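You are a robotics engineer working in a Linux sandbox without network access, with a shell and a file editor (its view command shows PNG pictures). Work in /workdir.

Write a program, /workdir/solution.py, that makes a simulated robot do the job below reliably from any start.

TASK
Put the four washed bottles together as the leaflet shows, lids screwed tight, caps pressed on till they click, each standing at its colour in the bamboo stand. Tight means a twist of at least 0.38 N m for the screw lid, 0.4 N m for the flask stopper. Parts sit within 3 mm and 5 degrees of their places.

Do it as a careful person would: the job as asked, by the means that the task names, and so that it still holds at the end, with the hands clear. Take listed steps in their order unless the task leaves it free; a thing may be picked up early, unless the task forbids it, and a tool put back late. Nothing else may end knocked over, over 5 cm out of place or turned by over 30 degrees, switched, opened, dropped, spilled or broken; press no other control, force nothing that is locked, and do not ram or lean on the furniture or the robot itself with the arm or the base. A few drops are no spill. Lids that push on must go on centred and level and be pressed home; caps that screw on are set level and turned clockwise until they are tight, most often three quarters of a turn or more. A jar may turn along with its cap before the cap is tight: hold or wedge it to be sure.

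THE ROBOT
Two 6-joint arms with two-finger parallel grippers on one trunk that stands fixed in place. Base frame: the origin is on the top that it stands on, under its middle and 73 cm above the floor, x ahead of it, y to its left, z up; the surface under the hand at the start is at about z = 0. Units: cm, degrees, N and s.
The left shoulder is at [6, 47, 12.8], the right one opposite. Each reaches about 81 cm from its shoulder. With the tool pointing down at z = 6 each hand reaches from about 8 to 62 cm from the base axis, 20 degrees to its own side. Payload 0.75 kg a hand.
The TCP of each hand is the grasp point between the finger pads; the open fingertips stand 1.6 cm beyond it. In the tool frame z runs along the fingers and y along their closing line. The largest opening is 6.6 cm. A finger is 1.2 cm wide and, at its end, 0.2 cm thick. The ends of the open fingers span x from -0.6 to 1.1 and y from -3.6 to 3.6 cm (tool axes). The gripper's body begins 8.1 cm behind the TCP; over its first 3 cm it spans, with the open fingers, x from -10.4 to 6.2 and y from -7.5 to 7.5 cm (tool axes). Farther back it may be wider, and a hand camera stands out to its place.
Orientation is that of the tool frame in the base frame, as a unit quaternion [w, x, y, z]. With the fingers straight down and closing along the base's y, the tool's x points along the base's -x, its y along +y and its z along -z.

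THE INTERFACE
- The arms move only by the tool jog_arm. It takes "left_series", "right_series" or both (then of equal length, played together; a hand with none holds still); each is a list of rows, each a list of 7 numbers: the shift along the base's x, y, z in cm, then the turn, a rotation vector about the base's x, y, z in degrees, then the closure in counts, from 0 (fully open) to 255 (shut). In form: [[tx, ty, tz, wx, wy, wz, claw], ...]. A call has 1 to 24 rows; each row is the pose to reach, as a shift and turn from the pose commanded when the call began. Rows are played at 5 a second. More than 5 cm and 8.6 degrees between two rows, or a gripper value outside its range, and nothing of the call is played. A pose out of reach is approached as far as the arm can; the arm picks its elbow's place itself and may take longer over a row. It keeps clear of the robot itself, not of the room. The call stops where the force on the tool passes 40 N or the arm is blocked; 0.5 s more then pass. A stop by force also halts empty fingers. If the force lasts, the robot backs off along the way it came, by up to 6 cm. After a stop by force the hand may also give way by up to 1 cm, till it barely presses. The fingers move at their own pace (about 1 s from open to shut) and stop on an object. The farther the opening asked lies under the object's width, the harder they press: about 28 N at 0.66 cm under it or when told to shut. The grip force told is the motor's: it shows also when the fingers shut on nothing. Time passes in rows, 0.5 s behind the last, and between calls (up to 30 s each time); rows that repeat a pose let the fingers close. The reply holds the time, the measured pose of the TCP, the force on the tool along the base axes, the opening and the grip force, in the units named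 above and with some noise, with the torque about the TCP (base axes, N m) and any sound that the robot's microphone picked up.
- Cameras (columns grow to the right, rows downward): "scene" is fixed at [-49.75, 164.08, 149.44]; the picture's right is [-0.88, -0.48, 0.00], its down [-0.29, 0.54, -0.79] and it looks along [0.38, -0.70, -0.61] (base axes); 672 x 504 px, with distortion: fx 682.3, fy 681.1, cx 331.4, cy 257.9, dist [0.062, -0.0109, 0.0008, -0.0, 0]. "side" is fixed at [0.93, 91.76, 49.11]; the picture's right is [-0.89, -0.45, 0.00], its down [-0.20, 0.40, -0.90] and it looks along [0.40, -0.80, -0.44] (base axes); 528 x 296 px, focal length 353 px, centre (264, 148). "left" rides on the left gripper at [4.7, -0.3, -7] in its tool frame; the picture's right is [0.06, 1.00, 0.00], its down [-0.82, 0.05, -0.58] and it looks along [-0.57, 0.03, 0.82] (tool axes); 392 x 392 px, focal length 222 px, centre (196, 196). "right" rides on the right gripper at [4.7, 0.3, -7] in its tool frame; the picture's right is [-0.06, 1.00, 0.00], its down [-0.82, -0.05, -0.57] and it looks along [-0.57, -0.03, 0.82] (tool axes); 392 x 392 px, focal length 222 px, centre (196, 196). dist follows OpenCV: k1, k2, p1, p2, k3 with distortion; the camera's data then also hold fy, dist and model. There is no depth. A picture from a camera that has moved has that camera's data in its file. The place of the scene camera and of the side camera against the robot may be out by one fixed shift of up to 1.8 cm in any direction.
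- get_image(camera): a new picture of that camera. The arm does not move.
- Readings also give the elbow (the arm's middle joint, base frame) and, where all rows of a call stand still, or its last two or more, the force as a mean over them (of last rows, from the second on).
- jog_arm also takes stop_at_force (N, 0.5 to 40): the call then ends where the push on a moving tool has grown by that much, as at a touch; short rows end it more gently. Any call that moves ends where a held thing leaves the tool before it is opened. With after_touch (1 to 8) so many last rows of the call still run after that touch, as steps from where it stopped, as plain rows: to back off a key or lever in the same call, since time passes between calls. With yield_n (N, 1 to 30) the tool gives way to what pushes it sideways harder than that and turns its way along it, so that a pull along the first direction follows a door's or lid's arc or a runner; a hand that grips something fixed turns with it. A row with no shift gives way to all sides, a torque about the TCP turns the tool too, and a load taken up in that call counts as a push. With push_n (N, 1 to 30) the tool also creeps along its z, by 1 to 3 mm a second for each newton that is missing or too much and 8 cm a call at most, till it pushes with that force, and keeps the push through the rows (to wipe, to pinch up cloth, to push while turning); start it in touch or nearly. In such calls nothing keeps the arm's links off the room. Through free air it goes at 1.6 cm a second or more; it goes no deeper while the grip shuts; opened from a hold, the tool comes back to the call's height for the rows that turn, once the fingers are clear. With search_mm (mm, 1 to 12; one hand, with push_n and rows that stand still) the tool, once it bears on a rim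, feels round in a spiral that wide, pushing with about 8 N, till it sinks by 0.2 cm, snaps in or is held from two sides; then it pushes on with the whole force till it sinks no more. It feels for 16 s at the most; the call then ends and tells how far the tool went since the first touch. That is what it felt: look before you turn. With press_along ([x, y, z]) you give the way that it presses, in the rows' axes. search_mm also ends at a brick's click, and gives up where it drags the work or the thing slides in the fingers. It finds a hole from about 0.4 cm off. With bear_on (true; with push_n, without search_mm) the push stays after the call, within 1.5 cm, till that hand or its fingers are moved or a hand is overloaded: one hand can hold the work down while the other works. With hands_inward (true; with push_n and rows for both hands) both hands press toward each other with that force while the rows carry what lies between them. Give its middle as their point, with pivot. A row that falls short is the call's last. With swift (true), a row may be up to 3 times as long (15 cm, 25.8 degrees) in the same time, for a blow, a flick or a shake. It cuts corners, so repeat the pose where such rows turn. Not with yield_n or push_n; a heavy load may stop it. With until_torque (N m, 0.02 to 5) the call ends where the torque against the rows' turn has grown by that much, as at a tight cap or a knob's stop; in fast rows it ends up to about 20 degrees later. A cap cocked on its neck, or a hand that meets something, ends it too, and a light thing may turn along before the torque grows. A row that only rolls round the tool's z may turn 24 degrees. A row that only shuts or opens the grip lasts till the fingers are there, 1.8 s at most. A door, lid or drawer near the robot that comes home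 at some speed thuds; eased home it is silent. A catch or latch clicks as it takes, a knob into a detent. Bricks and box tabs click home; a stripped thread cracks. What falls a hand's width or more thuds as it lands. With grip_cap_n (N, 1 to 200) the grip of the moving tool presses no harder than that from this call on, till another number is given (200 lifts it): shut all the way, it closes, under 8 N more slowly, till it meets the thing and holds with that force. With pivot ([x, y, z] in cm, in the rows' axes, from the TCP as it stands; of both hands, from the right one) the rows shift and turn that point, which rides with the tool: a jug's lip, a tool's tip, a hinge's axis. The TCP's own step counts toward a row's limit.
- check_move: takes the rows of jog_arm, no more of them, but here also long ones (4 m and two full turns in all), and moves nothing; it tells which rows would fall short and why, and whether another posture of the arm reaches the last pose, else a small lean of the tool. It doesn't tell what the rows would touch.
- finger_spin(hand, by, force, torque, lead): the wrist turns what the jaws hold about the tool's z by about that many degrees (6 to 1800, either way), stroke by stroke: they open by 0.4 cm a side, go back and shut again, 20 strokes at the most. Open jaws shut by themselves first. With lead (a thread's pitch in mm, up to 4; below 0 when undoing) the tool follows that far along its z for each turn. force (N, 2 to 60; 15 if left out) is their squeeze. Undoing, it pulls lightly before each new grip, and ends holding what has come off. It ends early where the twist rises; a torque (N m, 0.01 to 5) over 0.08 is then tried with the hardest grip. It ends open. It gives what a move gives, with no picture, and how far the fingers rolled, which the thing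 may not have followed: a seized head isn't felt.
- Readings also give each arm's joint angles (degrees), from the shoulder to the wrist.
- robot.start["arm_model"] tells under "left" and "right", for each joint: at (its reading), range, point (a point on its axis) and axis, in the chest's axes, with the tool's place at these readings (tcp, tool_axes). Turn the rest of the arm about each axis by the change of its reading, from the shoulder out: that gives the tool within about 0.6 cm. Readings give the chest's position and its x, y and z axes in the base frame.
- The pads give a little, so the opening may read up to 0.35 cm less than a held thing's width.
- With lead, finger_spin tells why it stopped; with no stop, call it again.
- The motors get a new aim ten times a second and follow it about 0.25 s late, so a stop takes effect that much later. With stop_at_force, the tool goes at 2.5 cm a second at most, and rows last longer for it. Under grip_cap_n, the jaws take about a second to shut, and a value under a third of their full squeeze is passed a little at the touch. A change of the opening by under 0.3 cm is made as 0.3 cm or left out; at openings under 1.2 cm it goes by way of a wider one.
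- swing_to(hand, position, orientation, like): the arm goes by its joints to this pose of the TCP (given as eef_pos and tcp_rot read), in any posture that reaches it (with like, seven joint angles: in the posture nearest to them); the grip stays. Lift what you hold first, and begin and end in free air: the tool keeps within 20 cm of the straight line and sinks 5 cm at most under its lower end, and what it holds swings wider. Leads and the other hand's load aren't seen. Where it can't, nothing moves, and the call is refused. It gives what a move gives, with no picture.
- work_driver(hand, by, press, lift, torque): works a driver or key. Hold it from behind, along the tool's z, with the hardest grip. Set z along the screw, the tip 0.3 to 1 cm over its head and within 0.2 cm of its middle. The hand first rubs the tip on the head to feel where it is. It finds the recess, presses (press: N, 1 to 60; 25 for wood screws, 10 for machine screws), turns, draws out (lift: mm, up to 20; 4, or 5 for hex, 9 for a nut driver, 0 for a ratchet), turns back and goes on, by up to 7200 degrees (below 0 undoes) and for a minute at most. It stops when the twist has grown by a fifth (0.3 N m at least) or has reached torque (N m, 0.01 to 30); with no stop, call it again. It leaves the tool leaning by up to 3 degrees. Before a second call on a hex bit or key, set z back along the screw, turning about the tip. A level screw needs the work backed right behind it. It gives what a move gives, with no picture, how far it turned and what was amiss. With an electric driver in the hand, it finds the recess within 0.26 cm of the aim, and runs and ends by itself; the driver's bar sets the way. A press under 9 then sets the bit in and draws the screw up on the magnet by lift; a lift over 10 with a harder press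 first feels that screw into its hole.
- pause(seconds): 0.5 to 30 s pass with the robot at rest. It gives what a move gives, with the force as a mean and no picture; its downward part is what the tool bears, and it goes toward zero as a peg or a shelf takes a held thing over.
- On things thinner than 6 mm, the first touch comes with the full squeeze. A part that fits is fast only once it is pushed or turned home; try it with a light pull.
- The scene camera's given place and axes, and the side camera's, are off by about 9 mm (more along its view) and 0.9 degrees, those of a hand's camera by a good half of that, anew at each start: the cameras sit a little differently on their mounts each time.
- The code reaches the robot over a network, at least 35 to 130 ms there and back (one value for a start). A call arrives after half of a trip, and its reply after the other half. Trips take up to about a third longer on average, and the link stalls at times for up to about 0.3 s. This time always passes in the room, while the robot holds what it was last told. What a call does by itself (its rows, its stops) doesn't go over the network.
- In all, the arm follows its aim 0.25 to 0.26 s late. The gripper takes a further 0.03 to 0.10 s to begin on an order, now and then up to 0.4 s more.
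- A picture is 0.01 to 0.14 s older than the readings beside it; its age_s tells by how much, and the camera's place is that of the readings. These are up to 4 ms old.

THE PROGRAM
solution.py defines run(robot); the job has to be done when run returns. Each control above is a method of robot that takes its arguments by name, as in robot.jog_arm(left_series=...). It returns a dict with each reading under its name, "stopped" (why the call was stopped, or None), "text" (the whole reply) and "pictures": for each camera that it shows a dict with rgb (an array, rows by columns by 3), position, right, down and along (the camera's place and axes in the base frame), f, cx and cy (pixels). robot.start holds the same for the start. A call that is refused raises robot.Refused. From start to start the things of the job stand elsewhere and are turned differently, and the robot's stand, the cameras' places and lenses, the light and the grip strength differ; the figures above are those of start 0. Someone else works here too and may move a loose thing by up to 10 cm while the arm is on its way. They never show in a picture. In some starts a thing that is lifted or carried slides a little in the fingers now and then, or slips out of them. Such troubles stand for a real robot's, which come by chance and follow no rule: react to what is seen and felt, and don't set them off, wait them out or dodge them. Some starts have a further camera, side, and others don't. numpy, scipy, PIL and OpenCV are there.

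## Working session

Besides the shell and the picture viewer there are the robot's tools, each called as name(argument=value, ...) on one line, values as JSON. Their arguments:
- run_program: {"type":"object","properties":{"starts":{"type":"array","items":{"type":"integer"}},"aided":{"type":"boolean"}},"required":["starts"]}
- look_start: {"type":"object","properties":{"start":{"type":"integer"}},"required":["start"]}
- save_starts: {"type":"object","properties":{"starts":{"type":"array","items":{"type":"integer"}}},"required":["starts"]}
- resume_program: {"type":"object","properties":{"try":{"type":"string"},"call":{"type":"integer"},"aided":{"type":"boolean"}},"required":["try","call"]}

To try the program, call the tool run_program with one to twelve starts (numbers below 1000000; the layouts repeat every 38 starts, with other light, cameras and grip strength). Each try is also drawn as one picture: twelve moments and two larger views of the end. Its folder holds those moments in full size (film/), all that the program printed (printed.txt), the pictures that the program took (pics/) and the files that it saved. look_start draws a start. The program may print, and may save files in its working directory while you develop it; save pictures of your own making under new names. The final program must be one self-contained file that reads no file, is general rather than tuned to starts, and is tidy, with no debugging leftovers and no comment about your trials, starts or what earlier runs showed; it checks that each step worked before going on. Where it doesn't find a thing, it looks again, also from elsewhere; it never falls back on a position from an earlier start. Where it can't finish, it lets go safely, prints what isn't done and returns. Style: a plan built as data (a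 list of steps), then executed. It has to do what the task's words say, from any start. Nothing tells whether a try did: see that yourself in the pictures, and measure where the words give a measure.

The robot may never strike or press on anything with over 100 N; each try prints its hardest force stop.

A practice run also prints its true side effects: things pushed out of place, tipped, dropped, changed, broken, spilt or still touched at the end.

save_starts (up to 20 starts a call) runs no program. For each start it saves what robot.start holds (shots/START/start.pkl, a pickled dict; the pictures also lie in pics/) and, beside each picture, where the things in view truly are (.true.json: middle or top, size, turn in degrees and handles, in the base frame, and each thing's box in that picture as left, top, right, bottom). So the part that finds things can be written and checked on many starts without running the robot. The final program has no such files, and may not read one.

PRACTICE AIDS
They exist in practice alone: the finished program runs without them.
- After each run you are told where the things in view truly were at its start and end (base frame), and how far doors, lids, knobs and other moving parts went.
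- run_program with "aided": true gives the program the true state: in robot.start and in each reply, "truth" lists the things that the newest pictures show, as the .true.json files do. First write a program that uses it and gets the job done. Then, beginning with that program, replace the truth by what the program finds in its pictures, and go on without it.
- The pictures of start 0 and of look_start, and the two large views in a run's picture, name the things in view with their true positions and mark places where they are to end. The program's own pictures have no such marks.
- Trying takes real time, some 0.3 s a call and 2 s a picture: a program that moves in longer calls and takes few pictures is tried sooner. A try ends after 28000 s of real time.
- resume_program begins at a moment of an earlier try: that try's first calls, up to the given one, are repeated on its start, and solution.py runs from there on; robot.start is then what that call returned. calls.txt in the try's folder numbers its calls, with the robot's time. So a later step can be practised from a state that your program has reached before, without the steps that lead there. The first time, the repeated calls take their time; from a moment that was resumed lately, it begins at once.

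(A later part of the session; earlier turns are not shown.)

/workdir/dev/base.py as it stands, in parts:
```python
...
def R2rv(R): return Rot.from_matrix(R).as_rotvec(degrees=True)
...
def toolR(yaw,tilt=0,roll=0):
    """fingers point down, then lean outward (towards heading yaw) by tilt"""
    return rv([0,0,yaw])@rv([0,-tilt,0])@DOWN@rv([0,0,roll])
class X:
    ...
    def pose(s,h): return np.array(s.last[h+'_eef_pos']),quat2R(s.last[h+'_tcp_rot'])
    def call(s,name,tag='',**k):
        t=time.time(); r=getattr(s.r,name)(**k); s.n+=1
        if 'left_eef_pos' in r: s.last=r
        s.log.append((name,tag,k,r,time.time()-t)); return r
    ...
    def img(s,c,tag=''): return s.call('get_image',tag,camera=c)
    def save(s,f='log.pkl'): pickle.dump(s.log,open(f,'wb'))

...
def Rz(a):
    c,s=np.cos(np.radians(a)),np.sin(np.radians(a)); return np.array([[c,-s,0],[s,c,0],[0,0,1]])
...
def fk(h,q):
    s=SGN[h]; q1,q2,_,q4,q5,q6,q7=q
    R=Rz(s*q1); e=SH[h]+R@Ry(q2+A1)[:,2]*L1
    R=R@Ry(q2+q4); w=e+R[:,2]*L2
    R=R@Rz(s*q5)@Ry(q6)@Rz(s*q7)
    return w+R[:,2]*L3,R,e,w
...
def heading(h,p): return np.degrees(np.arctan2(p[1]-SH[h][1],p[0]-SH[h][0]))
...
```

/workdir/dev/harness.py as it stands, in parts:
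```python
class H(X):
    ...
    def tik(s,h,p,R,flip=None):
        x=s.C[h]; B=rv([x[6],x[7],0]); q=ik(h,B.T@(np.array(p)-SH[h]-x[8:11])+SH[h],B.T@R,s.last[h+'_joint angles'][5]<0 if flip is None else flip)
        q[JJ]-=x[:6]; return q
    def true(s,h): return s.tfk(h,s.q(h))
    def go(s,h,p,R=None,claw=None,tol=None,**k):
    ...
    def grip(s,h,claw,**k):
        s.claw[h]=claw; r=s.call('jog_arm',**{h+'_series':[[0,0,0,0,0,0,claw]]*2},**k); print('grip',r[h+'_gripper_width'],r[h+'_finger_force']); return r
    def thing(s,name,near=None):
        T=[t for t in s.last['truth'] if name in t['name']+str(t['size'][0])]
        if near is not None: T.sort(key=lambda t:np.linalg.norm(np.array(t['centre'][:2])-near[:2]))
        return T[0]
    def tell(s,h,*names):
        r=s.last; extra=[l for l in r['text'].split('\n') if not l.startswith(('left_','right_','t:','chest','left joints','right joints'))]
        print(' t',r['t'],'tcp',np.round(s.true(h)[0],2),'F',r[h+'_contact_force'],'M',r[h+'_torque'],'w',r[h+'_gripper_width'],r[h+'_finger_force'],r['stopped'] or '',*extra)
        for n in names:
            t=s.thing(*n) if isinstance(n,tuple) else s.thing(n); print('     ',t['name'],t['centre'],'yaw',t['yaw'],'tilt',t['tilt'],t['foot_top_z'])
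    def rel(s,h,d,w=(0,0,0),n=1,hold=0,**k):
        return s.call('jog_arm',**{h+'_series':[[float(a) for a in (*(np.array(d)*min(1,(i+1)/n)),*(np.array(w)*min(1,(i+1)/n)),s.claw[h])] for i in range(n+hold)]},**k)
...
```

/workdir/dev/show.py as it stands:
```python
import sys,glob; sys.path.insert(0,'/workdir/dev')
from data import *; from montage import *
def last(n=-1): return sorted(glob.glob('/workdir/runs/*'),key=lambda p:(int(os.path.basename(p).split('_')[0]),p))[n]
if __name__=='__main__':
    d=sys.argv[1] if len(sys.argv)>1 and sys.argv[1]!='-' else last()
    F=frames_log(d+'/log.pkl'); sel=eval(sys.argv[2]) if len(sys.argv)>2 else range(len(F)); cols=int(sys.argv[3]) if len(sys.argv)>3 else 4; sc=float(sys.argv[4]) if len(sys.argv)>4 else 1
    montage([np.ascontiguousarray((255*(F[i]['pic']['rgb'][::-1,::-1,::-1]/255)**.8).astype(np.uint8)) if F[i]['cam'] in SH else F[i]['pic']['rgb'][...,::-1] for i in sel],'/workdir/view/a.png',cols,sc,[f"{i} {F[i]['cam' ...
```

View /workdir/start0/pics/000_scene.png

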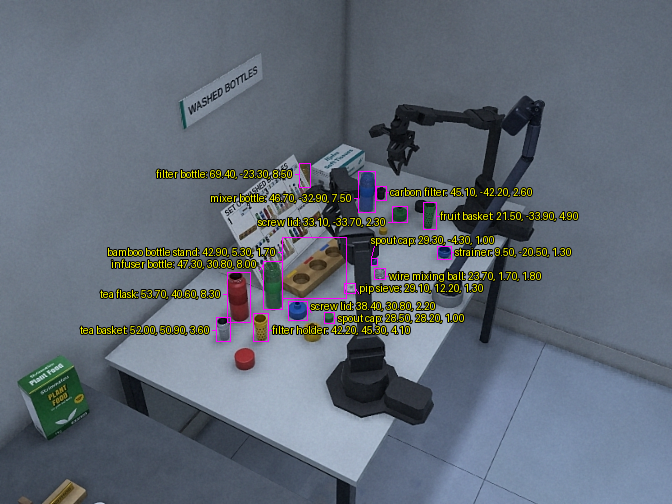

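```bash
cd /workdir; cat dev/vis0.py; cat dev/data.py; cat dev/fing.py; cat dev/cal2.py; cat dev/montage.py; python3 -c "
import json;d=json.load(open('shots/2/pics/000_scene.true.json'));print(json.dumps(d)[:6000])"
```

```text
import sys; sys.path.insert(0,'/workdir/dev')
from data import *
from scipy.optimize import least_squares
def camRt(p): return np.stack([p['right'],p['down'],p['along']],1), np.array(p['position'],float)
def ortho(R):
    u,_,v=np.linalg.svd(R); return u@v
def proj(R,t,P,f=222.3,c=195.5):
    Q=(P-t)@R; return f*Q[...,:2]/np.maximum(Q[...,2:],.5)+c
def samp(im,uv):
    sh=uv.shape[:-1]; u=uv.reshape(-1,2).astype(np.float32); n=len(u); pad=(-n)%256
    u=np.concatenate([u,np.zeros((pad,2),np.float32)]).reshape(-1,256,2)
    o=cv2.remap(im,u[...,0],u[...,1],cv2.INTER_LINEAR,borderMode=cv2.BORDER_REPLICATE)
    return o.reshape(n+pad,-1)[:n].reshape(*sh,*im.shape[2:])
def prep(rgb):
    im=rgb.astype(np.float32); s=cv2.GaussianBlur(im,(0,0),1.0); mx,mn=s.max(2),s.min(2)
    m=((mx-mn)<0.35*mx)&(mx>70)&(mx<245); w=np.median(s[m]/s[m].mean(1,keepdims=True),0); lev=np.median(s[m].mean(1))
    im=im/w/lev; s=s/w/lev
    hsv=cv2.cvtColor(s.astype(np.float32),cv2.COLOR_RGB2HSV); H,S,V=hsv[...,0],hsv[...,1],hsv[...,2]
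    def c(h,dh,s0): return ((np.abs((H-h+180)%360-180)<dh)&(S>s0)&(V>.12)).astype(np.float32)
    col=dict(green=c(130,35,.3),blue=c(220,25,.4),red=c(357,14,.45),yellow=c(46,9,.68),wood=c(33,10,.28)*(S<.68))
    dark=cv2.morphologyEx(((V<.5)&(S<.35)).astype(np.uint8),cv2.MORPH_OPEN,np.ones((5,5)))
    return dict(im=cv2.GaussianBlur(im.astype(np.float32),(0,0),.7),col=col,dark=cv2.dilate(dark,np.ones((9,9))).astype(np.float32))
def circ(x,y,z,r,n):
    a=np.arange(n)*2*np.pi/n; return np.stack([x+r*np.cos(a),y+r*np.sin(a),z+0*a],1),np.stack([-np.sin(a),np.cos(a),0*a],1)
def seg(a,b,n,m=.15):
    a,b=np.array(a,float),np.array(b,float); s=np.linspace(m,1-m,n)[:,None]; return a+(b-a)*s,np.tile((b-a)/np.linalg.norm(b-a),(n,1))
G0=dict(pitch=9,hy=.31,r0=2.915,r1=3.015,r2=3.015,r3=2.815,my=-3.745,mw=2.195,mh=.54,zb=.87,L=18.5,W=4.7)
def stand_edges(g):
    E=[];K=[]
    def add(e,k): E.append(e);K.extend([k]*len(e[0]))
    for i in range(4):
        x=(i-1.5)*g['pitch']; add(circ(x,g['hy'],3.4,g[f'r{i}'],40),0); add(circ(x,g['hy'],g['zb'],g[f'r{i}'],24),1+i)
        w,y0,y1=g['mw'],g['my']-g['mh'],g['my']+g['mh']
        for a,b,n in (((x-w,y0),(x+w,y0),6),((x-w,y1),(x+w,y1),6),((x-w,y0),(x-w,y1),2),((x+w,y0),(x+w,y1),2)): add(seg((*a,3.4),(*b,3.4),n,.15 if n>2 else .35),0)
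    L,W=g['L'],g['W']
    for s in (-1,1):
        add(seg((-L,s*W,3.4),(L,s*W,3.4),30,.06),0); add(seg((s*L,-W,3.4),(s*L,W,3.4),8,.2),0)
    return np.concatenate([e[0] for e in E]),np.concatenate([e[1] for e in E]),np.array(K)
def search(pp,uv,nrm,k):
    s=np.arange(-k-1,k+1.01,.5); tg=np.stack([-nrm[:,1],nrm[:,0]],1)
    pr=sum(samp(pp['im'],uv[:,None]+s[None,:,None]*nrm[:,None]+d*tg[:,None]) for d in (-1,0,1))/3
    g=np.linalg.norm(pr[:,2:]-pr[:,:-2],axis=2); s=s[1:-1]
    i=np.clip((g*(1-.4*(s/(k+1))**2)).argmax(1),1,len(s)-2); a=np.arange(len(i)); l,m,r=g[a,i-1],g[a,i],g[a,i+1]
    okk=(m>=l)&(m>=r)&(m>.025); d=s[i]+.25*(l-r)/np.minimum(l-2*m+r,-1e-9)
    okk&=(uv>3).all(1)&(uv<388).all(1)&(samp(pp['dark'],uv)<.1)
    return d,okk,m
def cyl_edges(c,r,h,t,n=36):
    P,T=circ(c[0],c[1],h,r,n); out=[(P,T)]
    P,T=circ(c[0],c[1],0,r,n); m=((t-P)[:,:2]*(P[:,:2]-c[:2])).sum(1)>0.15*r*np.linalg.norm(t-P,axis=1); out.append((P[m],T[m]))
    return out
SIMPLE={'spout cap':(1.55,1.85),'blue lid':(2.9,2.9),'green lid':(2.8,3.1)}
def fitcam(f,g=G0):
    pp=prep(f['pic']['rgb']); R,t=camRt(f['pic']); R=ortho(R); st=f['truth'][0]; S=Rz(st['yaw']); o=np.array([*st['centre'][:2],0])
    tcp=np.array(f['read'][f['cam']+'_eef_pos'])
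    pts={k:[] for k in pp['col']}
    for i,c in enumerate(('green','blue','red','yellow')):
        pts[c]+=[S@[(i-1.5)*9+d,-3.7,3.4]+o for d in (-1.6,0,1.6)]
    pts['wood']+=[S@[x,y,3.4]+o for x in np.linspace(-18,18,9) for y in (-4.2,4.2)]
    for th in f['truth']:
        k=key(th)
        for c,ks in dict(green=('green lid','fruit basket','infuser bottle'),blue=('blue lid','strainer','mixer bottle'),red=('tea flask',),yellow=('filter holder','filter bottle')).items():
            if k in ks: pts[c]+=list(circ(*th['centre'],th['size'][0]*.35,4)[0])
    gr=np.stack(np.meshgrid(*[np.arange(-7,7.1,1)]*3),-1).reshape(-1,3); D=rv(gr); sc=-.002*(gr**2).sum(1)
    for c,P in pts.items():
        Q=np.einsum('nji,pj->npi',D,np.array(P)-tcp)+tcp; uv=proj(R,t,Q); ins=(uv>0).all(-1)&(uv<391).all(-1)
        sc+=(samp(cv2.GaussianBlur(pp['col'][c],(0,0),2.5),uv)*ins).sum(1)
    D=D[sc.argmax()]; R,t=D@R,D@(t-tcp)+tcp; R0,t0=R,t
    for k in (8,6,4,3,2,2):
        P,T,K=stand_edges(g); tl=S.T@(t-o); s=((3.4-P[:,2])/(tl[2]-P[:,2]))[:,None]; X=P+(tl-P)*s
        vis=np.ones(len(P),bool)
        for i in range(4): vis[K==i+1]=(np.hypot(X[:,0]-(i-1.5)*g['pitch'],X[:,1]-g['hy'])<g[f'r{i}']-.5)[K==i+1]&(k<5)
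        idx=np.arange(len(P)); P,T=P@S.T+o,T@S.T
        for th in f['truth']:
            if key(th) in SIMPLE:
                for p,q in cyl_edges(np.array(th['centre']),*SIMPLE[key(th)],t): P=np.vstack([P,p]);T=np.vstack([T,q]); vis=np.r_[vis,np.ones(len(p),bool)]; idx=np.r_[idx,-np.ones(len(p),int)]
        vis&=((P-t)@R)[:,2]>3
        P,T,idx=P[vis],T[vis],idx[vis]; uv=proj(R,t,P); tg=proj(R,t,P+.01*T)-uv; tg/=np.linalg.norm(tg,axis=1,keepdims=True)+1e-12; nr=np.stack([-tg[:,1],tg[:,0]],1)
        d,m,_=search(pp,uv,nr,k); P,nr,ob,idx=P[m],nr[m],(uv+d[:,None]*nr)[m],idx[m]
        if len(P)<60: return None
        def res(x): return np.r_[((proj(rv(x[:3])@R,t+x[3:],P)-ob)*nr).sum(1),(t+x[3:]-t0)/1.0]
        s=least_squares(res,np.zeros(6),loss='cauchy',f_scale=k/6); R,t=rv(s.x[:3])@R,t+s.x[3:]
    e=res(s.x*0+s.x)[:-3]; J=s.jac; C=np.linalg.inv(J.T@J)*.3**2
    e=s.fun[:-3]
    return dict(R=R,t=t,n=len(P),inl=(np.abs(e)<.7).mean(),med=np.median(np.abs(e)),sd=np.sqrt(np.diag(C)),P=P,ob=ob,nr=nr,idx=idx,S=S,o=o)
import sys,glob,json; sys.path.insert(0,'/workdir/dev')
from base import *
import cv2
def key(t):
    n=t['name']
    if n=='screw lid': n={5.6:'green lid',5.8:'blue lid',5.4:'yellow lid'}.get(t['size'][0],n)
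    return n
def frames_log(f):
    L=pickle.load(open(f,'rb')); last=None; out=[]
    for i,(n,t,k,r,dt) in enumerate(L):
        if 'left_eef_pos' in r: last=r
        if n=='get_image':
            c=k['camera']; out.append(dict(cam=c,pic=r['pictures'][c],read=last,truth=r.get('truth'),tag=t,i=i,src=f))
    return out
def frames_shot(s):
    d=pickle.load(open(f'/workdir/shots/{s}/start.pkl','rb'))
    return [dict(cam=c,pic=p,read=d,truth=json.load(open(f'/workdir/shots/{s}/pics/000_{c}.true.json'))['things'],tag='start',i=0,src=s) for c,p in d['pictures'].items()]
import sys; sys.path.insert(0,'/workdir/dev')
from vis0 import *
from montage import *
np.set_printoptions(precision=2,suppress=True,linewidth=190,floatmode='fixed',sign=' ')
def nominal(h):
    s=1 if h=='left' else -1
    R=ortho(np.array([[.0605*s,.998,0],[-.8165,.0495*s,-.575],[-.574,.035*s,.818]]).T); return R,np.array([4.72,-.285*s,-7.03])
FG=dict(xa=.715,xb=-.267,za=1.6,zb=1.6,ya=.18,yi=0.,xc=-2.498,yc=.618,xd=1.437,yd=1.758)
def fedges(g,w):
    E=[]
    for s in (-1,1):
        y=w/2; m=np.array([1,s,1])
        A=np.array([g['xa'],y+g['yi'],g['za']])*m; B=np.array([g['xb'],y+g['yi'],g['zb']])*m; A2=np.array([g['xa'],y+g['ya'],g['za']])*m
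        C=np.array([g['xc'],y+g['yc'],-4.5])*m; D=np.array([g['xd'],y+g['yd'],-2.0])*m
        E+=[(p,t*s) for p,t in (seg(A,B,5,.22),seg(B,C,24,.04),seg(D,A2,24,.06))]
    return np.concatenate([e[0] for e in E]),np.concatenate([e[1] for e in E])
def fsearch(L,uv,nr,k):
    s=np.arange(-k-1,k+1.01,.5); tg=np.stack([-nr[:,1],nr[:,0]],1)
    pr=sum(samp(L,uv[:,None]+s[None,:,None]*nr[:,None]+d*tg[:,None]) for d in (-1,0,1))/3
    g=(pr[:,2:]-pr[:,:-2])*(pr[:,:-2]<.75); s=s[1:-1]
    i=np.clip(g.argmax(1),1,len(s)-2); a=np.arange(len(i)); l,m,r=g[a,i-1],g[a,i],g[a,i+1]
    return s[i]+.25*(l-r)/np.minimum(l-2*m+r,-1e-9),(m>=l)&(m>=r)&(m>.06)&(uv>3).all(1)&(uv<388).all(1)
def ffit(fs,g,x0=None):
    h=fs[0]['cam']; R0,t0=nominal(h); Ls=[prep(f['pic']['rgb'])['im'].mean(2) for f in fs]; ws=[f['read'][h+'_gripper_width'] for f in fs]
    x=np.zeros(6)
    gr=np.stack(np.meshgrid(*[np.arange(-1.2,1.21,.15)]*3),-1).reshape(-1,3); P,T=fedges(g,ws[-1]); uv=proj(R0,t0,P); tg=proj(R0,t0,P+.01*T)-uv; tg/=np.linalg.norm(tg,axis=1,keepdims=True); nr=np.stack([-tg[:,1],tg[:,0]],1)
    U=proj(R0,t0+gr[:,None],P[None]); Lb=cv2.GaussianBlur(np.clip(Ls[-1],.35,.7),(0,0),2); x[3:]=gr[(samp(Lb,U+4*nr)-samp(Lb,U-4*nr)).sum(1).argmax()]
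    for k in (8,4,2,2):
        O=[]
        for L,w in zip(Ls,ws):
            R,t=rv(x[:3])@R0,t0+x[3:]; P,T=fedges(g,w); uv=proj(R,t,P); tg=proj(R,t,P+.01*T)-uv; tg/=np.linalg.norm(tg,axis=1,keepdims=True); nr=np.stack([-tg[:,1],tg[:,0]],1)
            d,m=fsearch(L,uv,nr,k); O.append((w,m,(uv+d[:,None]*nr)[m],nr[m]))
        s=least_squares(lambda x:fres(g,h,x,O),x,loss='cauchy',f_scale=k/5); x=s.x
    return x,O,np.median(np.abs(s.fun))
def fres(g,h,x,O):
    R0,t0=nominal(h); R,t=rv(x[:3])@R0,t0+x[3:]
    return np.concatenate([((proj(R,t,fedges(g,w)[0][m])-ob)*nr).sum(1) for w,m,ob,nr in O]+[x[:3]/.6,x[3:]/.6])
if __name__=='__main__':
    sets=[[f for f in frames_log(f'/workdir/runs/005_start{s}/log.pkl') if f['tag']=='open'][1:] for s in (2,12)]
    sets+=[[f] for s in range(38) for f in frames_shot(s) if f['cam'] in('left','right')]
    g=dict(FG); ks=['xa','xb','xc','xd','yd']
    for it in range(4):
        r=[(fs[0]['cam'],*ffit(fs,g)) for fs in sets]; print(np.array([a[3] for a in r]).round(2)[:20]); r=[a for a in r if a[3]<max(.3,1.5*np.median([b[3] for b in r]))]
        from scipy.sparse import lil_matrix
        def res(y):
            gg=dict(g,**dict(zip(ks,y))); return np.concatenate([fres(gg,a[0],y[len(ks)+6*j:][:6],a[2]) for j,a in enumerate(r)])
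        ns=[len(fres(g,a[0],a[1],a[2])) for a in r]; S=lil_matrix((sum(ns),len(ks)+6*len(r))); S[:,:len(ks)]=1; o=0
        for j,n in enumerate(ns): S[o:o+n,len(ks)+6*j:len(ks)+6*j+6]=1; o+=n
        y=np.r_[[g[k] for k in ks],np.concatenate([a[1] for a in r])]
        from scipy.optimize._numdiff import approx_derivative
        for _ in range(5):
            e=res(y); Jm=approx_derivative(res,y,method='2-point',sparsity=S,abs_step=1e-5).toarray(); w=1/(1+(e/.6)**2); y=y-np.linalg.solve(Jm.T@(Jm*w[:,None])+1e-4*np.eye(len(y)),Jm.T@(w*e))
        g.update(zip(ks,y)); X=y[len(ks):].reshape(-1,6)
        if it==1: ks+=['yi','yc','ya']
        print({k:round(float(v),3) for k,v in g.items()},len(r),np.median(np.abs(e)),X.mean(0),X.std(0)); print(X[:2])
    ims=[]
    for fs in (sets[0][:1],sets[0][-1:],sets[3]):
        x,O,_=ffit(fs,g); f=fs[0]; R0,t0=nominal(f['cam']); im=cv2.resize((255*(f['pic']['rgb'][...,::-1]/255)**.5).astype(np.uint8),None,fx=1.6,fy=1.6)
        for u in proj(rv(x[:3])@R0,t0+x[3:],fedges(g,O[0][0])[0]): cv2.circle(im,tuple(((u+.5)*1.6).astype(int)),1,(0,0,255),-1)
        ims.append(im)
    montage(ims,'/workdir/view/a.png',3)
import sys; sys.path.insert(0,'/workdir/dev')
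from fitk import *
from fing import ffit,FG,nominal
out=pickle.load(open('/workdir/dev/cal1.pkl','rb')); C={}
for (s,h),D in out.items():
    fs=[f for f in frames_log(f'/workdir/runs/005_start{s}/log.pkl') if f['cam']==h and f['tag']=='cal'][:6]
    m,_,e=ffit(fs,FG); R0,t0=nominal(h)
    def mod(x,q):
        q=q.copy(); q[J]+=x[:6]; p,R,_,_=fk(h,q); B=rv([x[6],x[7],0]); p=B@(p-SH[h])+SH[h]+x[8:11]; return p,B@R
    def res(x):
        o=[]
        for d in D:
            p0,Rt,_,_=fk(h,d['q']); ct=Rt.T@(d['tn']-p0); cR=Rt.T@d['Rn']
            p,R=mod(x,d['q']); o.append(np.r_[R2rv(d['R']@(R@rv(x[11:14])@cR).T),2*(d['t']-p-R@(ct+x[14:17]))])
        return np.r_[np.concatenate(o),x[:6]*.02,x[6:8]*.3,x[8:11]*.3,(x[11:14]-m[:3])*2,(x[14:17]-m[3:])*10]
    r=least_squares(res,np.zeros(17),loss='soft_l1',f_scale=.2); print(s,h,'finger',m,round(e,2),'\n  ',r.x,np.sqrt((r.fun[:6*len(D)].reshape(-1,6)**2).mean(0)))
    C[s,h]=r.x
pickle.dump(C,open('/workdir/dev/cal2.pkl','wb'))
import sys, cv2, numpy as np
def montage(files, out, cols, scale=1.0, labels=None):
    ims=[cv2.imread(f) if isinstance(f,str) else f for f in files]
    ims=[cv2.resize(i,None,fx=scale,fy=scale,interpolation=cv2.INTER_CUBIC if scale>1 else cv2.INTER_AREA) if scale!=1 else i.copy() for i in ims]
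    h=max(i.shape[0] for i in ims); w=max(i.shape[1] for i in ims)
    rows=(len(ims)+cols-1)//cols
    M=np.zeros((rows*h,cols*w,3),np.uint8)
    for k,i in enumerate(ims):
        r,c=divmod(k,cols); M[r*h:r*h+i.shape[0],c*w:c*w+i.shape[1]]=i
        if labels: cv2.putText(M,str(labels[k]),(c*w+4,r*h+16),0,0.5,(0,255,255),1)
    cv2.imwrite(out,M)
if __name__=='__main__':
    import os
    montage(sys.argv[4:],sys.argv[1],int(sys.argv[2]),float(sys.argv[3]),[os.path.basename(f)[:-4] for f in sys.argv[4:]])
{"time_s": 0.0, "things": [{"name": "bamboo bottle stand", "centre": [37.2, 3.9, 1.7], "size": [37.0, 9.4, 3.4], "yaw": -94.0, "tilt": 0, "foot_top_z": [0.0, 3.4], "box": [231, 204, 395, 356]}, {"name": "infuser bottle", "centre": [67.8, 33.7, 8.0], "size": [5.6, 5.6, 16.0], "yaw": -96.0, "tilt": 0, "foot_top_z": [0.0, 16.0], "box": [289, 59, 315, 130]}, {"name": "fruit basket", "centre": [59.9, -28.4, 4.9], "size": [4.7, 4.7, 9.7], "yaw": 108.0, "tilt": 0, "foot_top_z": [0.0, 9.7], "box": [521, 266, 540, 301]}, {"name": "pip sieve", "centre": [25.5, 11.2, 1.3], "size": [4.2, 4.2, 2.5], "yaw": 95.0, "tilt": 0, "foot_top_z": [0.0, 2.5], "box": [230, 285, 252, 305]}, {"name": "mixer bottle", "centre": [42.1, -36.3, 7.5], "size": [5.8, 5.8, 15.0], "yaw": -22.0, "tilt": 0, "foot_top_z": [0.0, 15.0], "box": [518, 350, 541, 392]}, {"name": "wire mixing ball", "centre": [20.8, 18.7, 1.8], "size": [3.8, 3.8, 3.6], "yaw": 79.0, "tilt": 0, "foot_top_z": [0.0, 3.6], "box": [185, 276, 206, 296]}, {"name": "strainer", "centre": [29.5, -34.8, 1.3], "size": [4.9, 4.9, 2.6], "yaw": 176.0, "tilt": 0, "foot_top_z": [0.0, 2.6], "box": [436, 427, 466, 458]}, {"name": "tea flask", "centre": [20.1, 38.6, 8.3], "size": [5.8, 5.8, 16.5], "yaw": -157.0, "tilt": 0, "foot_top_z": [0.0, 16.5],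 "box": [88, 176, 143, 247]}, {"name": "tea basket", "centre": [47.2, 29.3, 3.6], "size": [4.1, 4.1, 7.2], "yaw": -90.0, "tilt": 0, "foot_top_z": [0.0, 7.2], "box": [249, 163, 262, 188]}, {"name": "filter bottle", "centre": [40.5, -24.2, 8.5], "size": [5.4, 5.4, 17.0], "yaw": -94.0, "tilt": 0, "foot_top_z": [0.0, 17.0], "box": [421, 310, 457, 371]}, {"name": "filter holder", "centre": [57.4, 33.9, 4.1], "size": [4.5, 4.5, 8.2], "yaw": 173.0, "tilt": 0, "foot_top_z": [0.0, 8.2]}, {"name": "carbon filter", "centre": [48.2, -16.1, 2.6], "size": [3.8, 3.8, 5.2], "yaw": 34.0, "tilt": 0, "foot_top_z": [0.0, 5.2]}, {"name": "screw lid", "centre": [31.5, -22.2, 2.3], "size": [5.6, 5.6, 4.6], "yaw": 77.0, "tilt": 0, "foot_top_z": [0.0, 4.6], "box": [380, 365, 414, 402]}, {"name": "spout cap", "centre": [27.8, 22.3, 1.0], "size": [3.1, 3.1, 1.9], "yaw": -107.0, "tilt": 0, "foot_top_z": [0.0, 1.9], "box": [202, 246, 219, 264]}, {"name": "screw lid", "centre": [32.8, 33.2, 2.2], "size": [5.8, 5.8, 4.4], "yaw": -87.0, "tilt": 0, "foot_top_z": [0.0, 4.4], "box": [177, 194, 208, 224]}, {"name": "spout cap", "centre": [20.6, 2.1, 1.0], "size": [3.1, 3.1, 1.9], "yaw": 46.0, "tilt": 0, "foot_top_z": [0.0, 1.9], "box": [247, 332, 265, 352]}]}
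```

```bash
cd /workdir; cat > /tmp/e.py <<'EOF'
def run(robot):
    x=H(robot,2); h='left'; PAD=np.array([.22,0,1.6])
    try:
        if 'left_eef_pos' not in x.last or 'truth' not in x.last: print(x.last.keys())
        x.call('pause',seconds=.5); x.claw['left']=255
        b=np.array(x.thing('mixer')['centre']); R=toolR(heading(h,b),0)
        print(x.last['text'])
        g=np.array([b[0],b[1],15.8+1.0+2.5])
        x.go(h,g+[0,0,3],R,tol=.2); x.tell(h,'lid5.8','mixer')
        for i in range(2):
            p,Rt=x.true(h); c=np.array(x.thing('lid5.8')['centre']); g=p+[*(b-c)[:2],15.8+.5+2.2-c[2]]; x.go(h,g,R,tol=.1); x.tell(h,'lid5.8','mixer')
        x.img('right'); x.img(h)
        r=x.rel(h,[0,0,0],hold=9,push_n=5); x.tell(h,'lid5.8','mixer'); x.img('right')
        r=x.rel(h,[0,0,0],hold=4,push_n=5); x.tell(h,'lid5.8','mixer')
        print(r['text'])
        for i in range(5):
            r=x.rel(h,[0,0,0],w=x.pose(h)[1][:,2]*30,n=3,push_n=5,until_torque=.5); x.tell(h,'lid5.8','mixer'); print(r['left_joint angles'])
        x.img('right')
    finally: x.save()
EOF
cat dev/base.py dev/harness.py /tmp/e.py > solution.py
```

```text
(no output)
```

resume_program(try="009_start2", call=48, aided=true)

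```text
start 2: the program ran to its end; ended at 100 s after 21 calls; force stops 0; side effects: wb blue lid is still touched; picture: runs/010_start2/film.png
truly, at the start (base frame, cm): bamboo bottle stand middle [37.2, 3.9, 1.7], turned -94.0 degrees; infuser bottle middle [67.8, 33.7, 8.0], turned -96.0 degrees; fruit basket middle [59.9, -28.4, 4.9], turned 108.0 degrees; pip sieve middle [25.5, 11.2, 1.3], turned 95.0 degrees; mixer bottle middle [42.1, -36.3, 7.5], turned -22.0 degrees; wire mixing ball middle [20.8, 18.7, 1.8], turned 79.0 degrees; strainer middle [29.5, -34.8, 1.3], turned 176.0 degrees; tea flask middle [20.1, 38.6, 8.3], turned -157.0 degrees; tea basket middle [47.2, 29.3, 3.6], turned -90.0 degrees; filter bottle middle [40.5, -24.2, 8.5], turned -94.0 degrees; filter holder middle [57.4, 33.9, 4.1], turned 173.0 degrees; carbon filter middle [48.2, -16.1, 2.6], turned 34.0 degrees; screw lid middle [31.5, -22.2, 2.3], turned 77.0 degrees; spout cap middle [27.8, 22.3, 1.0], turned -107.0 degrees; screw lid middle [32.8, 33.2, 2.2], turned -87.0 degrees; spout cap middle [20.6, 2.1, 1.0], turned 46.0 degrees
truly, at the end (base frame, cm): bamboo bottle stand middle [37.5, 3.7, 1.7], turned -95.0 degrees; infuser bottle middle [67.8, 33.7, 8.0], turned -96.0 degrees; fruit basket middle [59.9, -28.4, 4.9], turned 108.0 degrees; pip sieve middle [25.5, 11.2, 1.3], turned 95.0 degrees; mixer bottle middle [38.4, 8.2, 8.4], turned -7.0 degrees; wire mixing ball middle [20.8, 18.7, 1.8], turned 79.0 degrees; strainer middle [29.5, -34.8, 1.3], turned 176.0 degrees; tea flask middle [20.1, 38.6, 8.3], turned -157.0 degrees; tea basket middle [47.2, 29.3, 3.6], turned -90.0 degrees; filter bottle middle [40.5, -24.2, 8.5], turned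 -94.0 degrees; filter holder middle [57.4, 33.9, 4.1], turned 173.0 degrees; carbon filter middle [48.2, -16.1, 2.6], turned 34.0 degrees; screw lid middle [31.5, -22.2, 2.3], turned 77.0 degrees; spout cap middle [27.8, 22.3, 1.0], turned -107.0 degrees; screw lid middle [38.7, 8.5, 17.2], turned 103.0 degrees; spout cap middle [20.6, 2.1, 1.0], turned 46.0 degrees
4] M [0.33, 0.37, 0.02] w 5.6 28.8 
      screw lid [37.9, 8.3, 17.2] yaw -108.0 tilt 0 [15.0, 19.5]
      mixer bottle [37.9, 8.3, 8.3] yaw 22.0 tilt 0 [0.8, 15.8]
 t 93.1 tcp [38.14  8.02 17.47] F [4.5, -5.7, 6.9] M [0.32, 0.35, 0.03] w 5.6 27.5 
      screw lid [37.9, 8.3, 17.2] yaw -108.0 tilt 0 [15.0, 19.5]
      mixer bottle [37.9, 8.3, 8.3] yaw 22.0 tilt 0 [0.8, 15.8]
t: 93.1
left_eef_pos: [38.19, 7.5, 17.2]
left_tcp_rot: [0.035, 0.422, 0.906, 0.022]
left_contact_force: [4.5, -5.7, 6.9]
left_mean force: [4.68, -6.61, 7.64]
left_torque: [0.32, 0.35, 0.03]
left_gripper_width: 5.6
left_finger_force: 27.5
left_joint angles: [52.4, 30.0, 0.0, 57.4, -4.1, 90.3, 2.3]
left_elbow: [18.3, 30.99, 35.8]
right_eef_pos: [32.23, -0.07, 14.7]
right_tcp_rot: [0.555, -0.412, 0.613, 0.383]
right_contact_force: [0.3, -1.4, 0.7]
right_mean force: [-0.31, -0.84, 0.97]
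right_torque: [0.04, 0.01, 0.02]
right_gripper_width: 6.6
right_finger_force: 0.1
right_joint angles: [56.3, 17.8, 0.0, 122.2, 162.8, 45.8, -168.4]
right_elbow: [14.21, -34.59, 39.5]
left joints allow a turn about the tool's z of: [170.0, -170.0]
chest position: [-0.02, -0.02, 12.79]
chest axes: [[1.0, 0.0, 0.0001], [0.0, 1.0, 0.0], [-0.0001, 0.0, 1.0]]
 t 94.3 tcp [38.    7.93 17.46] F [3.2, -4.5, 4.0] M [0.3, 0.21, 0.06] w 5.6 27.9 
      screw lid [37.9, 8.3, 17.2] yaw -137.0 tilt 0 [15.0, 19.4]
      mixer bottle [37.9, 8.2, 8.3] yaw 7.0 tilt 0 [0.8, 15.8]
[52.3, 30.0, 0.0, 57.5, -3.3, 90.2, -27.4]
 t 95.6 tcp [37.88  7.98 17.43] F [2.8, -4.6, 8.5] M [0.55, 0.55, 0.1] w 5.6 27.8 
      screw lid [37.9, 8.3, 17.2] yaw -167.0 tilt 0 [14.9, 19.4]
      mixer bottle [37.9, 8.3, 8.3] yaw 4.0 tilt 0 [0.8, 15.8]
[52.1, 29.8, 0.0, 57.9, -2.6, 90.1, -57.4]
 t 96.9 tcp [37.79  8.11 17.4 ] F [0.5, -1.5, 12.0] M [0.93, 0.86, 0.14] w 5.6 27.8 
      screw lid [37.9, 8.3, 17.2] yaw 163.0 tilt 0 [14.9, 19.4]
      mixer bottle [38.0, 8.3, 8.3] yaw 3.0 tilt 0 [0.8, 15.8]
[51.8, 29.8, 0.0, 58.0, -1.9, 90.5, -87.5]
 t 98.2 tcp [37.93  8.42 17.43] F [-7.9, 10.7, -4.4] M [0.47, 0.17, 0.03] w 5.6 28.2 
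      screw lid [38.1, 8.5, 17.2] yaw 133.0 tilt 1 [14.9, 19.5]
      mixer bottle [38.1, 8.3, 8.4] yaw -1.0 tilt 1 [0.8, 15.9]
[51.1, 29.9, 0.0, 57.8, -1.1, 91.1, -118.3]
 t 99.4 tcp [38.49  8.58 17.4 ] F [3.5, -0.5, 12.0] M [1.07, 0.09, 0.05] w 5.6 28.1 
      screw lid [38.7, 8.5, 17.2] yaw 104.0 tilt 2 [14.8, 19.6]
      mixer bottle [38.4, 8.2, 8.4] yaw -6.0 tilt 2 [0.7, 16.1]
[50.4, 30.0, 0.0, 57.7, -0.8, 90.6, -148.3]
```

```bash
cd /workdir; head -70 runs/010_start2/printed.txt | grep -v '^left_\|^right_\|^chest'; python3 dev/show.py - "range(4)" 4 1.2
```

```text
t: 79.6
go [37.8  8.4 22.3] 0 [-0.08  0.04  0.05]
 t 80.9 tcp [37.73  8.44 22.34] F [-4.5, 8.0, -2.9] M [0.09, 0.04, 0.01] w 5.6 28.1 
      screw lid [37.4, 8.8, 22.1] yaw -107.0 tilt 0 [19.8, 24.3]
      mixer bottle [37.8, 8.4, 8.3] yaw 22.0 tilt 0 [0.8, 15.8]
go [38.1  8.  18.7] 6 [ 0.   -0.05 -0.04]
 t 87.2 tcp [38.13  8.   18.7 ] F [1.1, -1.6, -1.9] M [-0.07, -0.09, 0.03] w 5.6 28.1 
      screw lid [37.9, 8.3, 18.4] yaw -108.0 tilt 0 [16.2, 20.7]
      mixer bottle [37.8, 8.4, 8.3] yaw 22.0 tilt 0 [0.8, 15.8]
go [38.   8.1 18.8] 0 [ 0.07 -0.07  0.02]
 t 88.3 tcp [38.12  8.02 18.83] F [6.8, -8.6, 3.2] M [0.04, 0.11, -0.03] w 5.6 28.1 
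      screw lid [37.8, 8.3, 18.6] yaw -108.0 tilt 0 [16.4, 20.8]
      mixer bottle [37.8, 8.4, 8.3] yaw 22.0 tilt 0 [0.8, 15.8]
 t 91.3 tcp [38.12  8.04 17.46] F [4.6, -8.1, 8.4] M [0.33, 0.37, 0.02] w 5.6 28.8 
      screw lid [37.9, 8.3, 17.2] yaw -108.0 tilt 0 [15.0, 19.5]
      mixer bottle [37.9, 8.3, 8.3] yaw 22.0 tilt 0 [0.8, 15.8]
 t 93.1 tcp [38.14  8.02 17.47] F [4.5, -5.7, 6.9] M [0.32, 0.35, 0.03] w 5.6 27.5 
      screw lid [37.9, 8.3, 17.2] yaw -108.0 tilt 0 [15.0, 19.5]
      mixer bottle [37.9, 8.3, 8.3] yaw 22.0 tilt 0 [0.8, 15.8]
t: 93.1
left joints allow a turn about the tool's z of: [170.0, -170.0]
 t 94.3 tcp [38.    7.93 17.46] F [3.2, -4.5, 4.0] M [0.3, 0.21, 0.06] w 5.6 27.9 
      screw lid [37.9, 8.3, 17.2] yaw -137.0 tilt 0 [15.0, 19.4]
      mixer bottle [37.9, 8.2, 8.3] yaw 7.0 tilt 0 [0.8, 15.8]
[52.3, 30.0, 0.0, 57.5, -3.3, 90.2, -27.4]
 t 95.6 tcp [37.88  7.98 17.43] F [2.8, -4.6, 8.5] M [0.55, 0.55, 0.1] w 5.6 27.8 
      screw lid [37.9, 8.3, 17.2] yaw -167.0 tilt 0 [14.9, 19.4]
      mixer bottle [37.9, 8.3, 8.3] yaw 4.0 tilt 0 [0.8, 15.8]
[52.1, 29.8, 0.0, 57.9, -2.6, 90.1, -57.4]
 t 96.9 tcp [37.79  8.11 17.4 ] F [0.5, -1.5, 12.0] M [0.93, 0.86, 0.14] w 5.6 27.8 
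```

View /workdir/view/a.png

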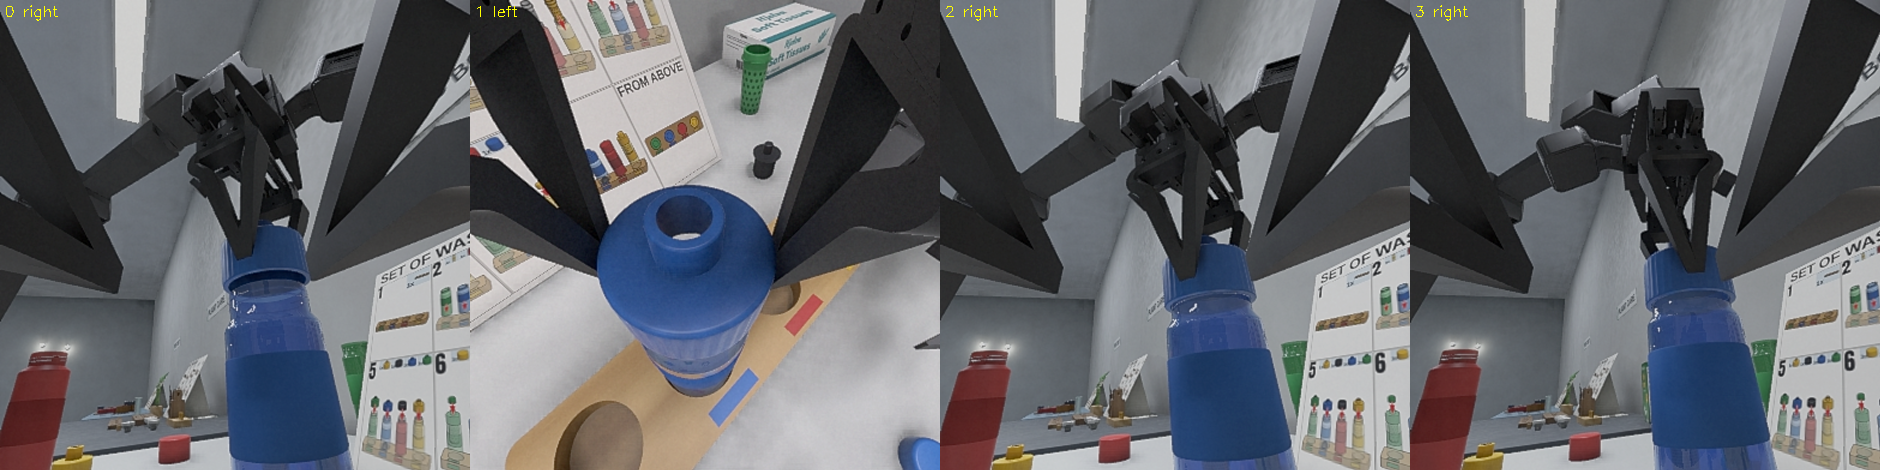

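```bash
cd /workdir; cat runs/010_start2/calls.txt | tail -24; cat >> dev/harness.py <<'EOF'

    def arc(s,h,c,ang,n,dz=0,hold=0,**k):
        """turn the true tool about the vertical through c"""
        p,R=s.true(h); p0,R0=s.pose(h); rows=[]
        for i in range(1,n+1):
            D=Rz(ang*i/n); pr,Rr,_,_=fk(h,s.tik(h,c+D@(p-c)+[0,0,dz*i/n],D@R)); rows.append([float(a) for a in (*(pr-p0),*R2rv(Rr@R0.T),s.claw[h])])
        return s.call('jog_arm',**{h+'_series':rows+[rows[-1]]*hold},**k)
    def brief(s,h,*names):
        r=s.last; extra=[l for l in r['text'].split('\n') if not l.startswith(('left_','right_','t:','chest','left joints','right joints'))]
        o=f"t{r['t']} p{np.round(s.true(h)[0],2)} q7 {r[h+'_joint angles'][6]} F{r[h+'_contact_force']} Mz {r[h+'_torque'][2]} w{r[h+'_gripper_width']}"
        for n in names:
            t=s.thing(*n) if isinstance(n,tuple) else s.thing(n); o+=f" |{t['centre']} y{t['yaw']:.0f} t{t['tilt']}"
        print(o,r['stopped'] or '',*extra)
EOF
cat > /tmp/e.py <<'EOF'
def run(robot):
    x=H(robot,2); h='left'; PAD=np.array([.22,0,1.6]); N=('lid5.8','mixer')
    try:
        x.call('pause',seconds=.5); x.claw['left']=255
        for push in (5,8,12,16,20,25):
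            c=np.array(x.thing('mixer')['centre'])
            x.rel(h,[0,0,.1],hold=1); x.grip(h,0); p,R=x.true(h)
            R=toolR(heading(h,c),0)@Rz(-70); g=np.array([c[0],c[1],17.4])-R@[.22,0,0]; x.go(h,g,R,tol=.12); x.grip(h,255); x.brief(h,*N)
            x.rel(h,[0,0,0],hold=4,push_n=push,press_along=[0,0,-1]); x.brief(h,*N)
            for i in range(3):
                r=x.arc(h,c,-45,6,push_n=push,press_along=[0,0,-1],until_torque=.6); x.brief(h,*N)
                if r['stopped']: break
            print('push',push,x.thing('stand')['centre'])
            if r['stopped']: break
        x.img('right')
    finally: x.save()
EOF
cat dev/base.py dev/harness.py /tmp/e.py > solution.py
```

```text
46 75.2 s jog_arm
47 76.5 s jog_arm
48 78.5 s jog_arm
49 79.6 s pause
50 80.9 s jog_arm
51 82.0 s jog_arm
52 82.8 s jog_arm
53 83.7 s jog_arm
54 84.5 s jog_arm
55 85.5 s jog_arm
56 86.3 s jog_arm
57 87.2 s jog_arm
58 88.3 s jog_arm
59 88.5 s get_image
60 88.6 s get_image
61 91.3 s jog_arm
62 91.4 s get_image
63 93.1 s jog_arm
64 94.3 s jog_arm
65 95.6 s jog_arm
66 96.9 s jog_arm
67 98.2 s jog_arm
68 99.4 s jog_arm
69 99.6 s get_image
```

resume_program(try="010_start2", call=63, aided=true)

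```text
start 2: the program ran to its end; ended at 217 s after 83 calls; force stops 0; side effects: wb blue lid is still touched; picture: runs/011_start2/film.png
truly, at the start (base frame, cm): bamboo bottle stand middle [37.2, 3.9, 1.7], turned -94.0 degrees; infuser bottle middle [67.8, 33.7, 8.0], turned -96.0 degrees; fruit basket middle [59.9, -28.4, 4.9], turned 108.0 degrees; pip sieve middle [25.5, 11.2, 1.3], turned 95.0 degrees; mixer bottle middle [42.1, -36.3, 7.5], turned -22.0 degrees; wire mixing ball middle [20.8, 18.7, 1.8], turned 79.0 degrees; strainer middle [29.5, -34.8, 1.3], turned 176.0 degrees; tea flask middle [20.1, 38.6, 8.3], turned -157.0 degrees; tea basket middle [47.2, 29.3, 3.6], turned -90.0 degrees; filter bottle middle [40.5, -24.2, 8.5], turned -94.0 degrees; filter holder middle [57.4, 33.9, 4.1], turned 173.0 degrees; carbon filter middle [48.2, -16.1, 2.6], turned 34.0 degrees; screw lid middle [31.5, -22.2, 2.3], turned 77.0 degrees; spout cap middle [27.8, 22.3, 1.0], turned -107.0 degrees; screw lid middle [32.8, 33.2, 2.2], turned -87.0 degrees; spout cap middle [20.6, 2.1, 1.0], turned 46.0 degrees
truly, at the end (base frame, cm): bamboo bottle stand middle [37.2, 3.9, 1.7], turned -94.0 degrees; infuser bottle middle [67.8, 33.7, 8.0], turned -96.0 degrees; fruit basket middle [59.9, -28.4, 4.9], turned 108.0 degrees; pip sieve middle [25.5, 11.2, 1.3], turned 95.0 degrees; mixer bottle middle [38.0, 8.2, 8.4], turned 43.0 degrees; wire mixing ball middle [20.8, 18.7, 1.8], turned 79.0 degrees; strainer middle [29.5, -34.8, 1.3], turned 176.0 degrees; tea flask middle [20.1, 38.6, 8.3], turned -157.0 degrees; tea basket middle [47.2, 29.3, 3.6], turned -90.0 degrees; filter bottle middle [40.5, -24.2, 8.5], turned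 -94.0 degrees; filter holder middle [57.4, 33.9, 4.1], turned 173.0 degrees; carbon filter middle [48.2, -16.1, 2.6], turned 34.0 degrees; screw lid middle [31.5, -22.2, 2.3], turned 77.0 degrees; spout cap middle [27.8, 22.3, 1.0], turned -107.0 degrees; screw lid middle [38.0, 8.0, 16.8], turned -167.0 degrees; spout cap middle [20.6, 2.1, 1.0], turned 46.0 degrees
77 17.5 ] q7 27.4 F[-0.1, 1.6, 14.9] Mz 0.07 w5.62 |[37.9, 8.9, 17.0] y-60 t2 |[37.8, 8.6, 8.4] y-51 t2 
t151.0 p[38.28  8.28 17.45] q7 -17.6 F[-5.9, 5.9, 13.7] Mz 0.05 w5.62 |[38.1, 8.5, 17.0] y-105 t2 |[37.9, 8.4, 8.4] y-52 t2 
t152.9 p[37.99  7.96 17.36] q7 -61.9 F[-3.8, 4.7, 16.6] Mz 0.06 w5.62 |[38.0, 8.2, 16.9] y-150 t1 |[37.8, 8.3, 8.3] y-54 t1 
push 12 [37.2, 3.9, 1.7]
grip 6.6 0.0
go [38.   8.4 17.4] 11 [ 0.04 -0.02  0.14]
grip 5.6 28.6
t171.8 p[38.09  8.28 17.43] q7 71.9 F[-3.2, 4.3, -0.3] Mz 0.0 w5.6 |[37.8, 8.3, 16.9] y-150 t0 |[37.8, 8.3, 8.3] y-54 t0 
t173.4 p[38.07  8.37 17.38] q7 71.9 F[-0.9, 2.7, 15.9] Mz -0.02 w5.6 |[37.8, 8.3, 16.9] y-150 t0 |[37.8, 8.3, 8.3] y-54 t0 
t175.3 p[38.15  8.13 17.33] q7 27.6 F[0.3, -0.4, 22.2] Mz 0.1 w5.6 |[37.9, 8.2, 16.8] y166 t0 |[37.8, 8.2, 8.3] y-55 t0 
t177.2 p[37.95  7.84 17.29] q7 -16.7 F[-1.8, 4.4, 20.9] Mz 0.1 w5.6 |[37.8, 8.0, 16.8] y121 t1 |[37.8, 8.2, 8.3] y-56 t1 
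t179.6 p[37.59  7.83 17.26] q7 -60.7 F[-0.2, 0.6, 22.4] Mz 0.35 w5.6 |[37.6, 8.0, 16.8] y77 t2 |[37.8, 8.2, 8.4] y-82 t2 
push 16 [37.2, 3.9, 1.7]
grip 6.6 0.0
go [38.   8.3 17.4] 3 [ 0.04  0.02 -0.08]
grip 5.7 28.7
t190.6 p[38.    8.27 17.43] q7 72.5 F[-0.3, 0.1, 0.0] Mz -0.02 w5.7 |[37.9, 8.3, 16.8] y86 t1 |[37.8, 8.4, 8.4] y-73 t1 
t192.2 p[37.95  8.5  17.29] q7 72.7 F[3.8, -3.9, 16.2] Mz 0.04 w5.7 |[37.9, 8.5, 16.7] y86 t0 |[37.9, 8.5, 8.3] y-73 t0 
t194.1 p[38.15  8.47 17.27] q7 28.1 F[-2.3, 3.0, 16.5] Mz 0.25 w5.7 |[38.0, 8.5, 16.8] y42 t0 |[38.0, 8.5, 8.3] y-117 t0 
t196.0 p[38.2   8.01 17.26] q7 -16.0 F[-8.7, 9.7, 19.9] Mz 0.38 w5.7 |[38.1, 8.0, 16.8] y-2 t2 |[38.0, 8.3, 8.4] y-161 t2 
t197.8 p[38.02  7.82 17.15] q7 -59.9 F[-8.2, 9.3, 22.0] Mz 0.48 w5.7 |[37.9, 7.8, 16.8] y-46 t2 |[37.9, 8.2, 8.4] y159 t2 
push 20 [37.2, 3.9, 1.7]
grip 6.6 0.1
go [38.1  8.3 17.4] 3 [-0.06  0.02  0.03]
grip 5.6 28.5
t209.0 p[38.05  8.3  17.46] q7 72.5 F[3.2, -4.7, 0.4] Mz -0.02 w5.6 |[37.9, 8.3, 16.8] y-37 t1 |[37.9, 8.4, 8.4] y169 t1 
t210.7 p[37.99  8.53 17.33] q7 72.7 F[0.8, -3.2, 19.3] Mz 0.07 w5.62 |[37.9, 8.5, 16.7] y-37 t0 |[37.9, 8.5, 8.3] y169 t0 
t212.6 p[38.18  8.4  17.21] q7 28.0 F[-7.5, 8.9, 18.5] Mz 0.13 w5.62 |[38.0, 8.4, 16.8] y-80 t0 |[38.0, 8.4, 8.3] y126 t0 
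t214.5 p[38.23  8.15 16.93] q7 -15.6 F[-10.3, 12.2, 23.6] Mz 0.48 w5.6 |[38.1, 8.2, 16.8] y-122 t1 |[38.0, 8.3, 8.4] y87 t1 
t216.4 p[38.    7.91 16.82] q7 -59.4 F[-6.3, 5.9, 33.5] Mz 0.61 w5.6 |[38.0, 8.0, 16.8] y-166 t2 |[38.0, 8.2, 8.4] y44 t2 
push 25 [37.2, 3.9, 1.7]
```

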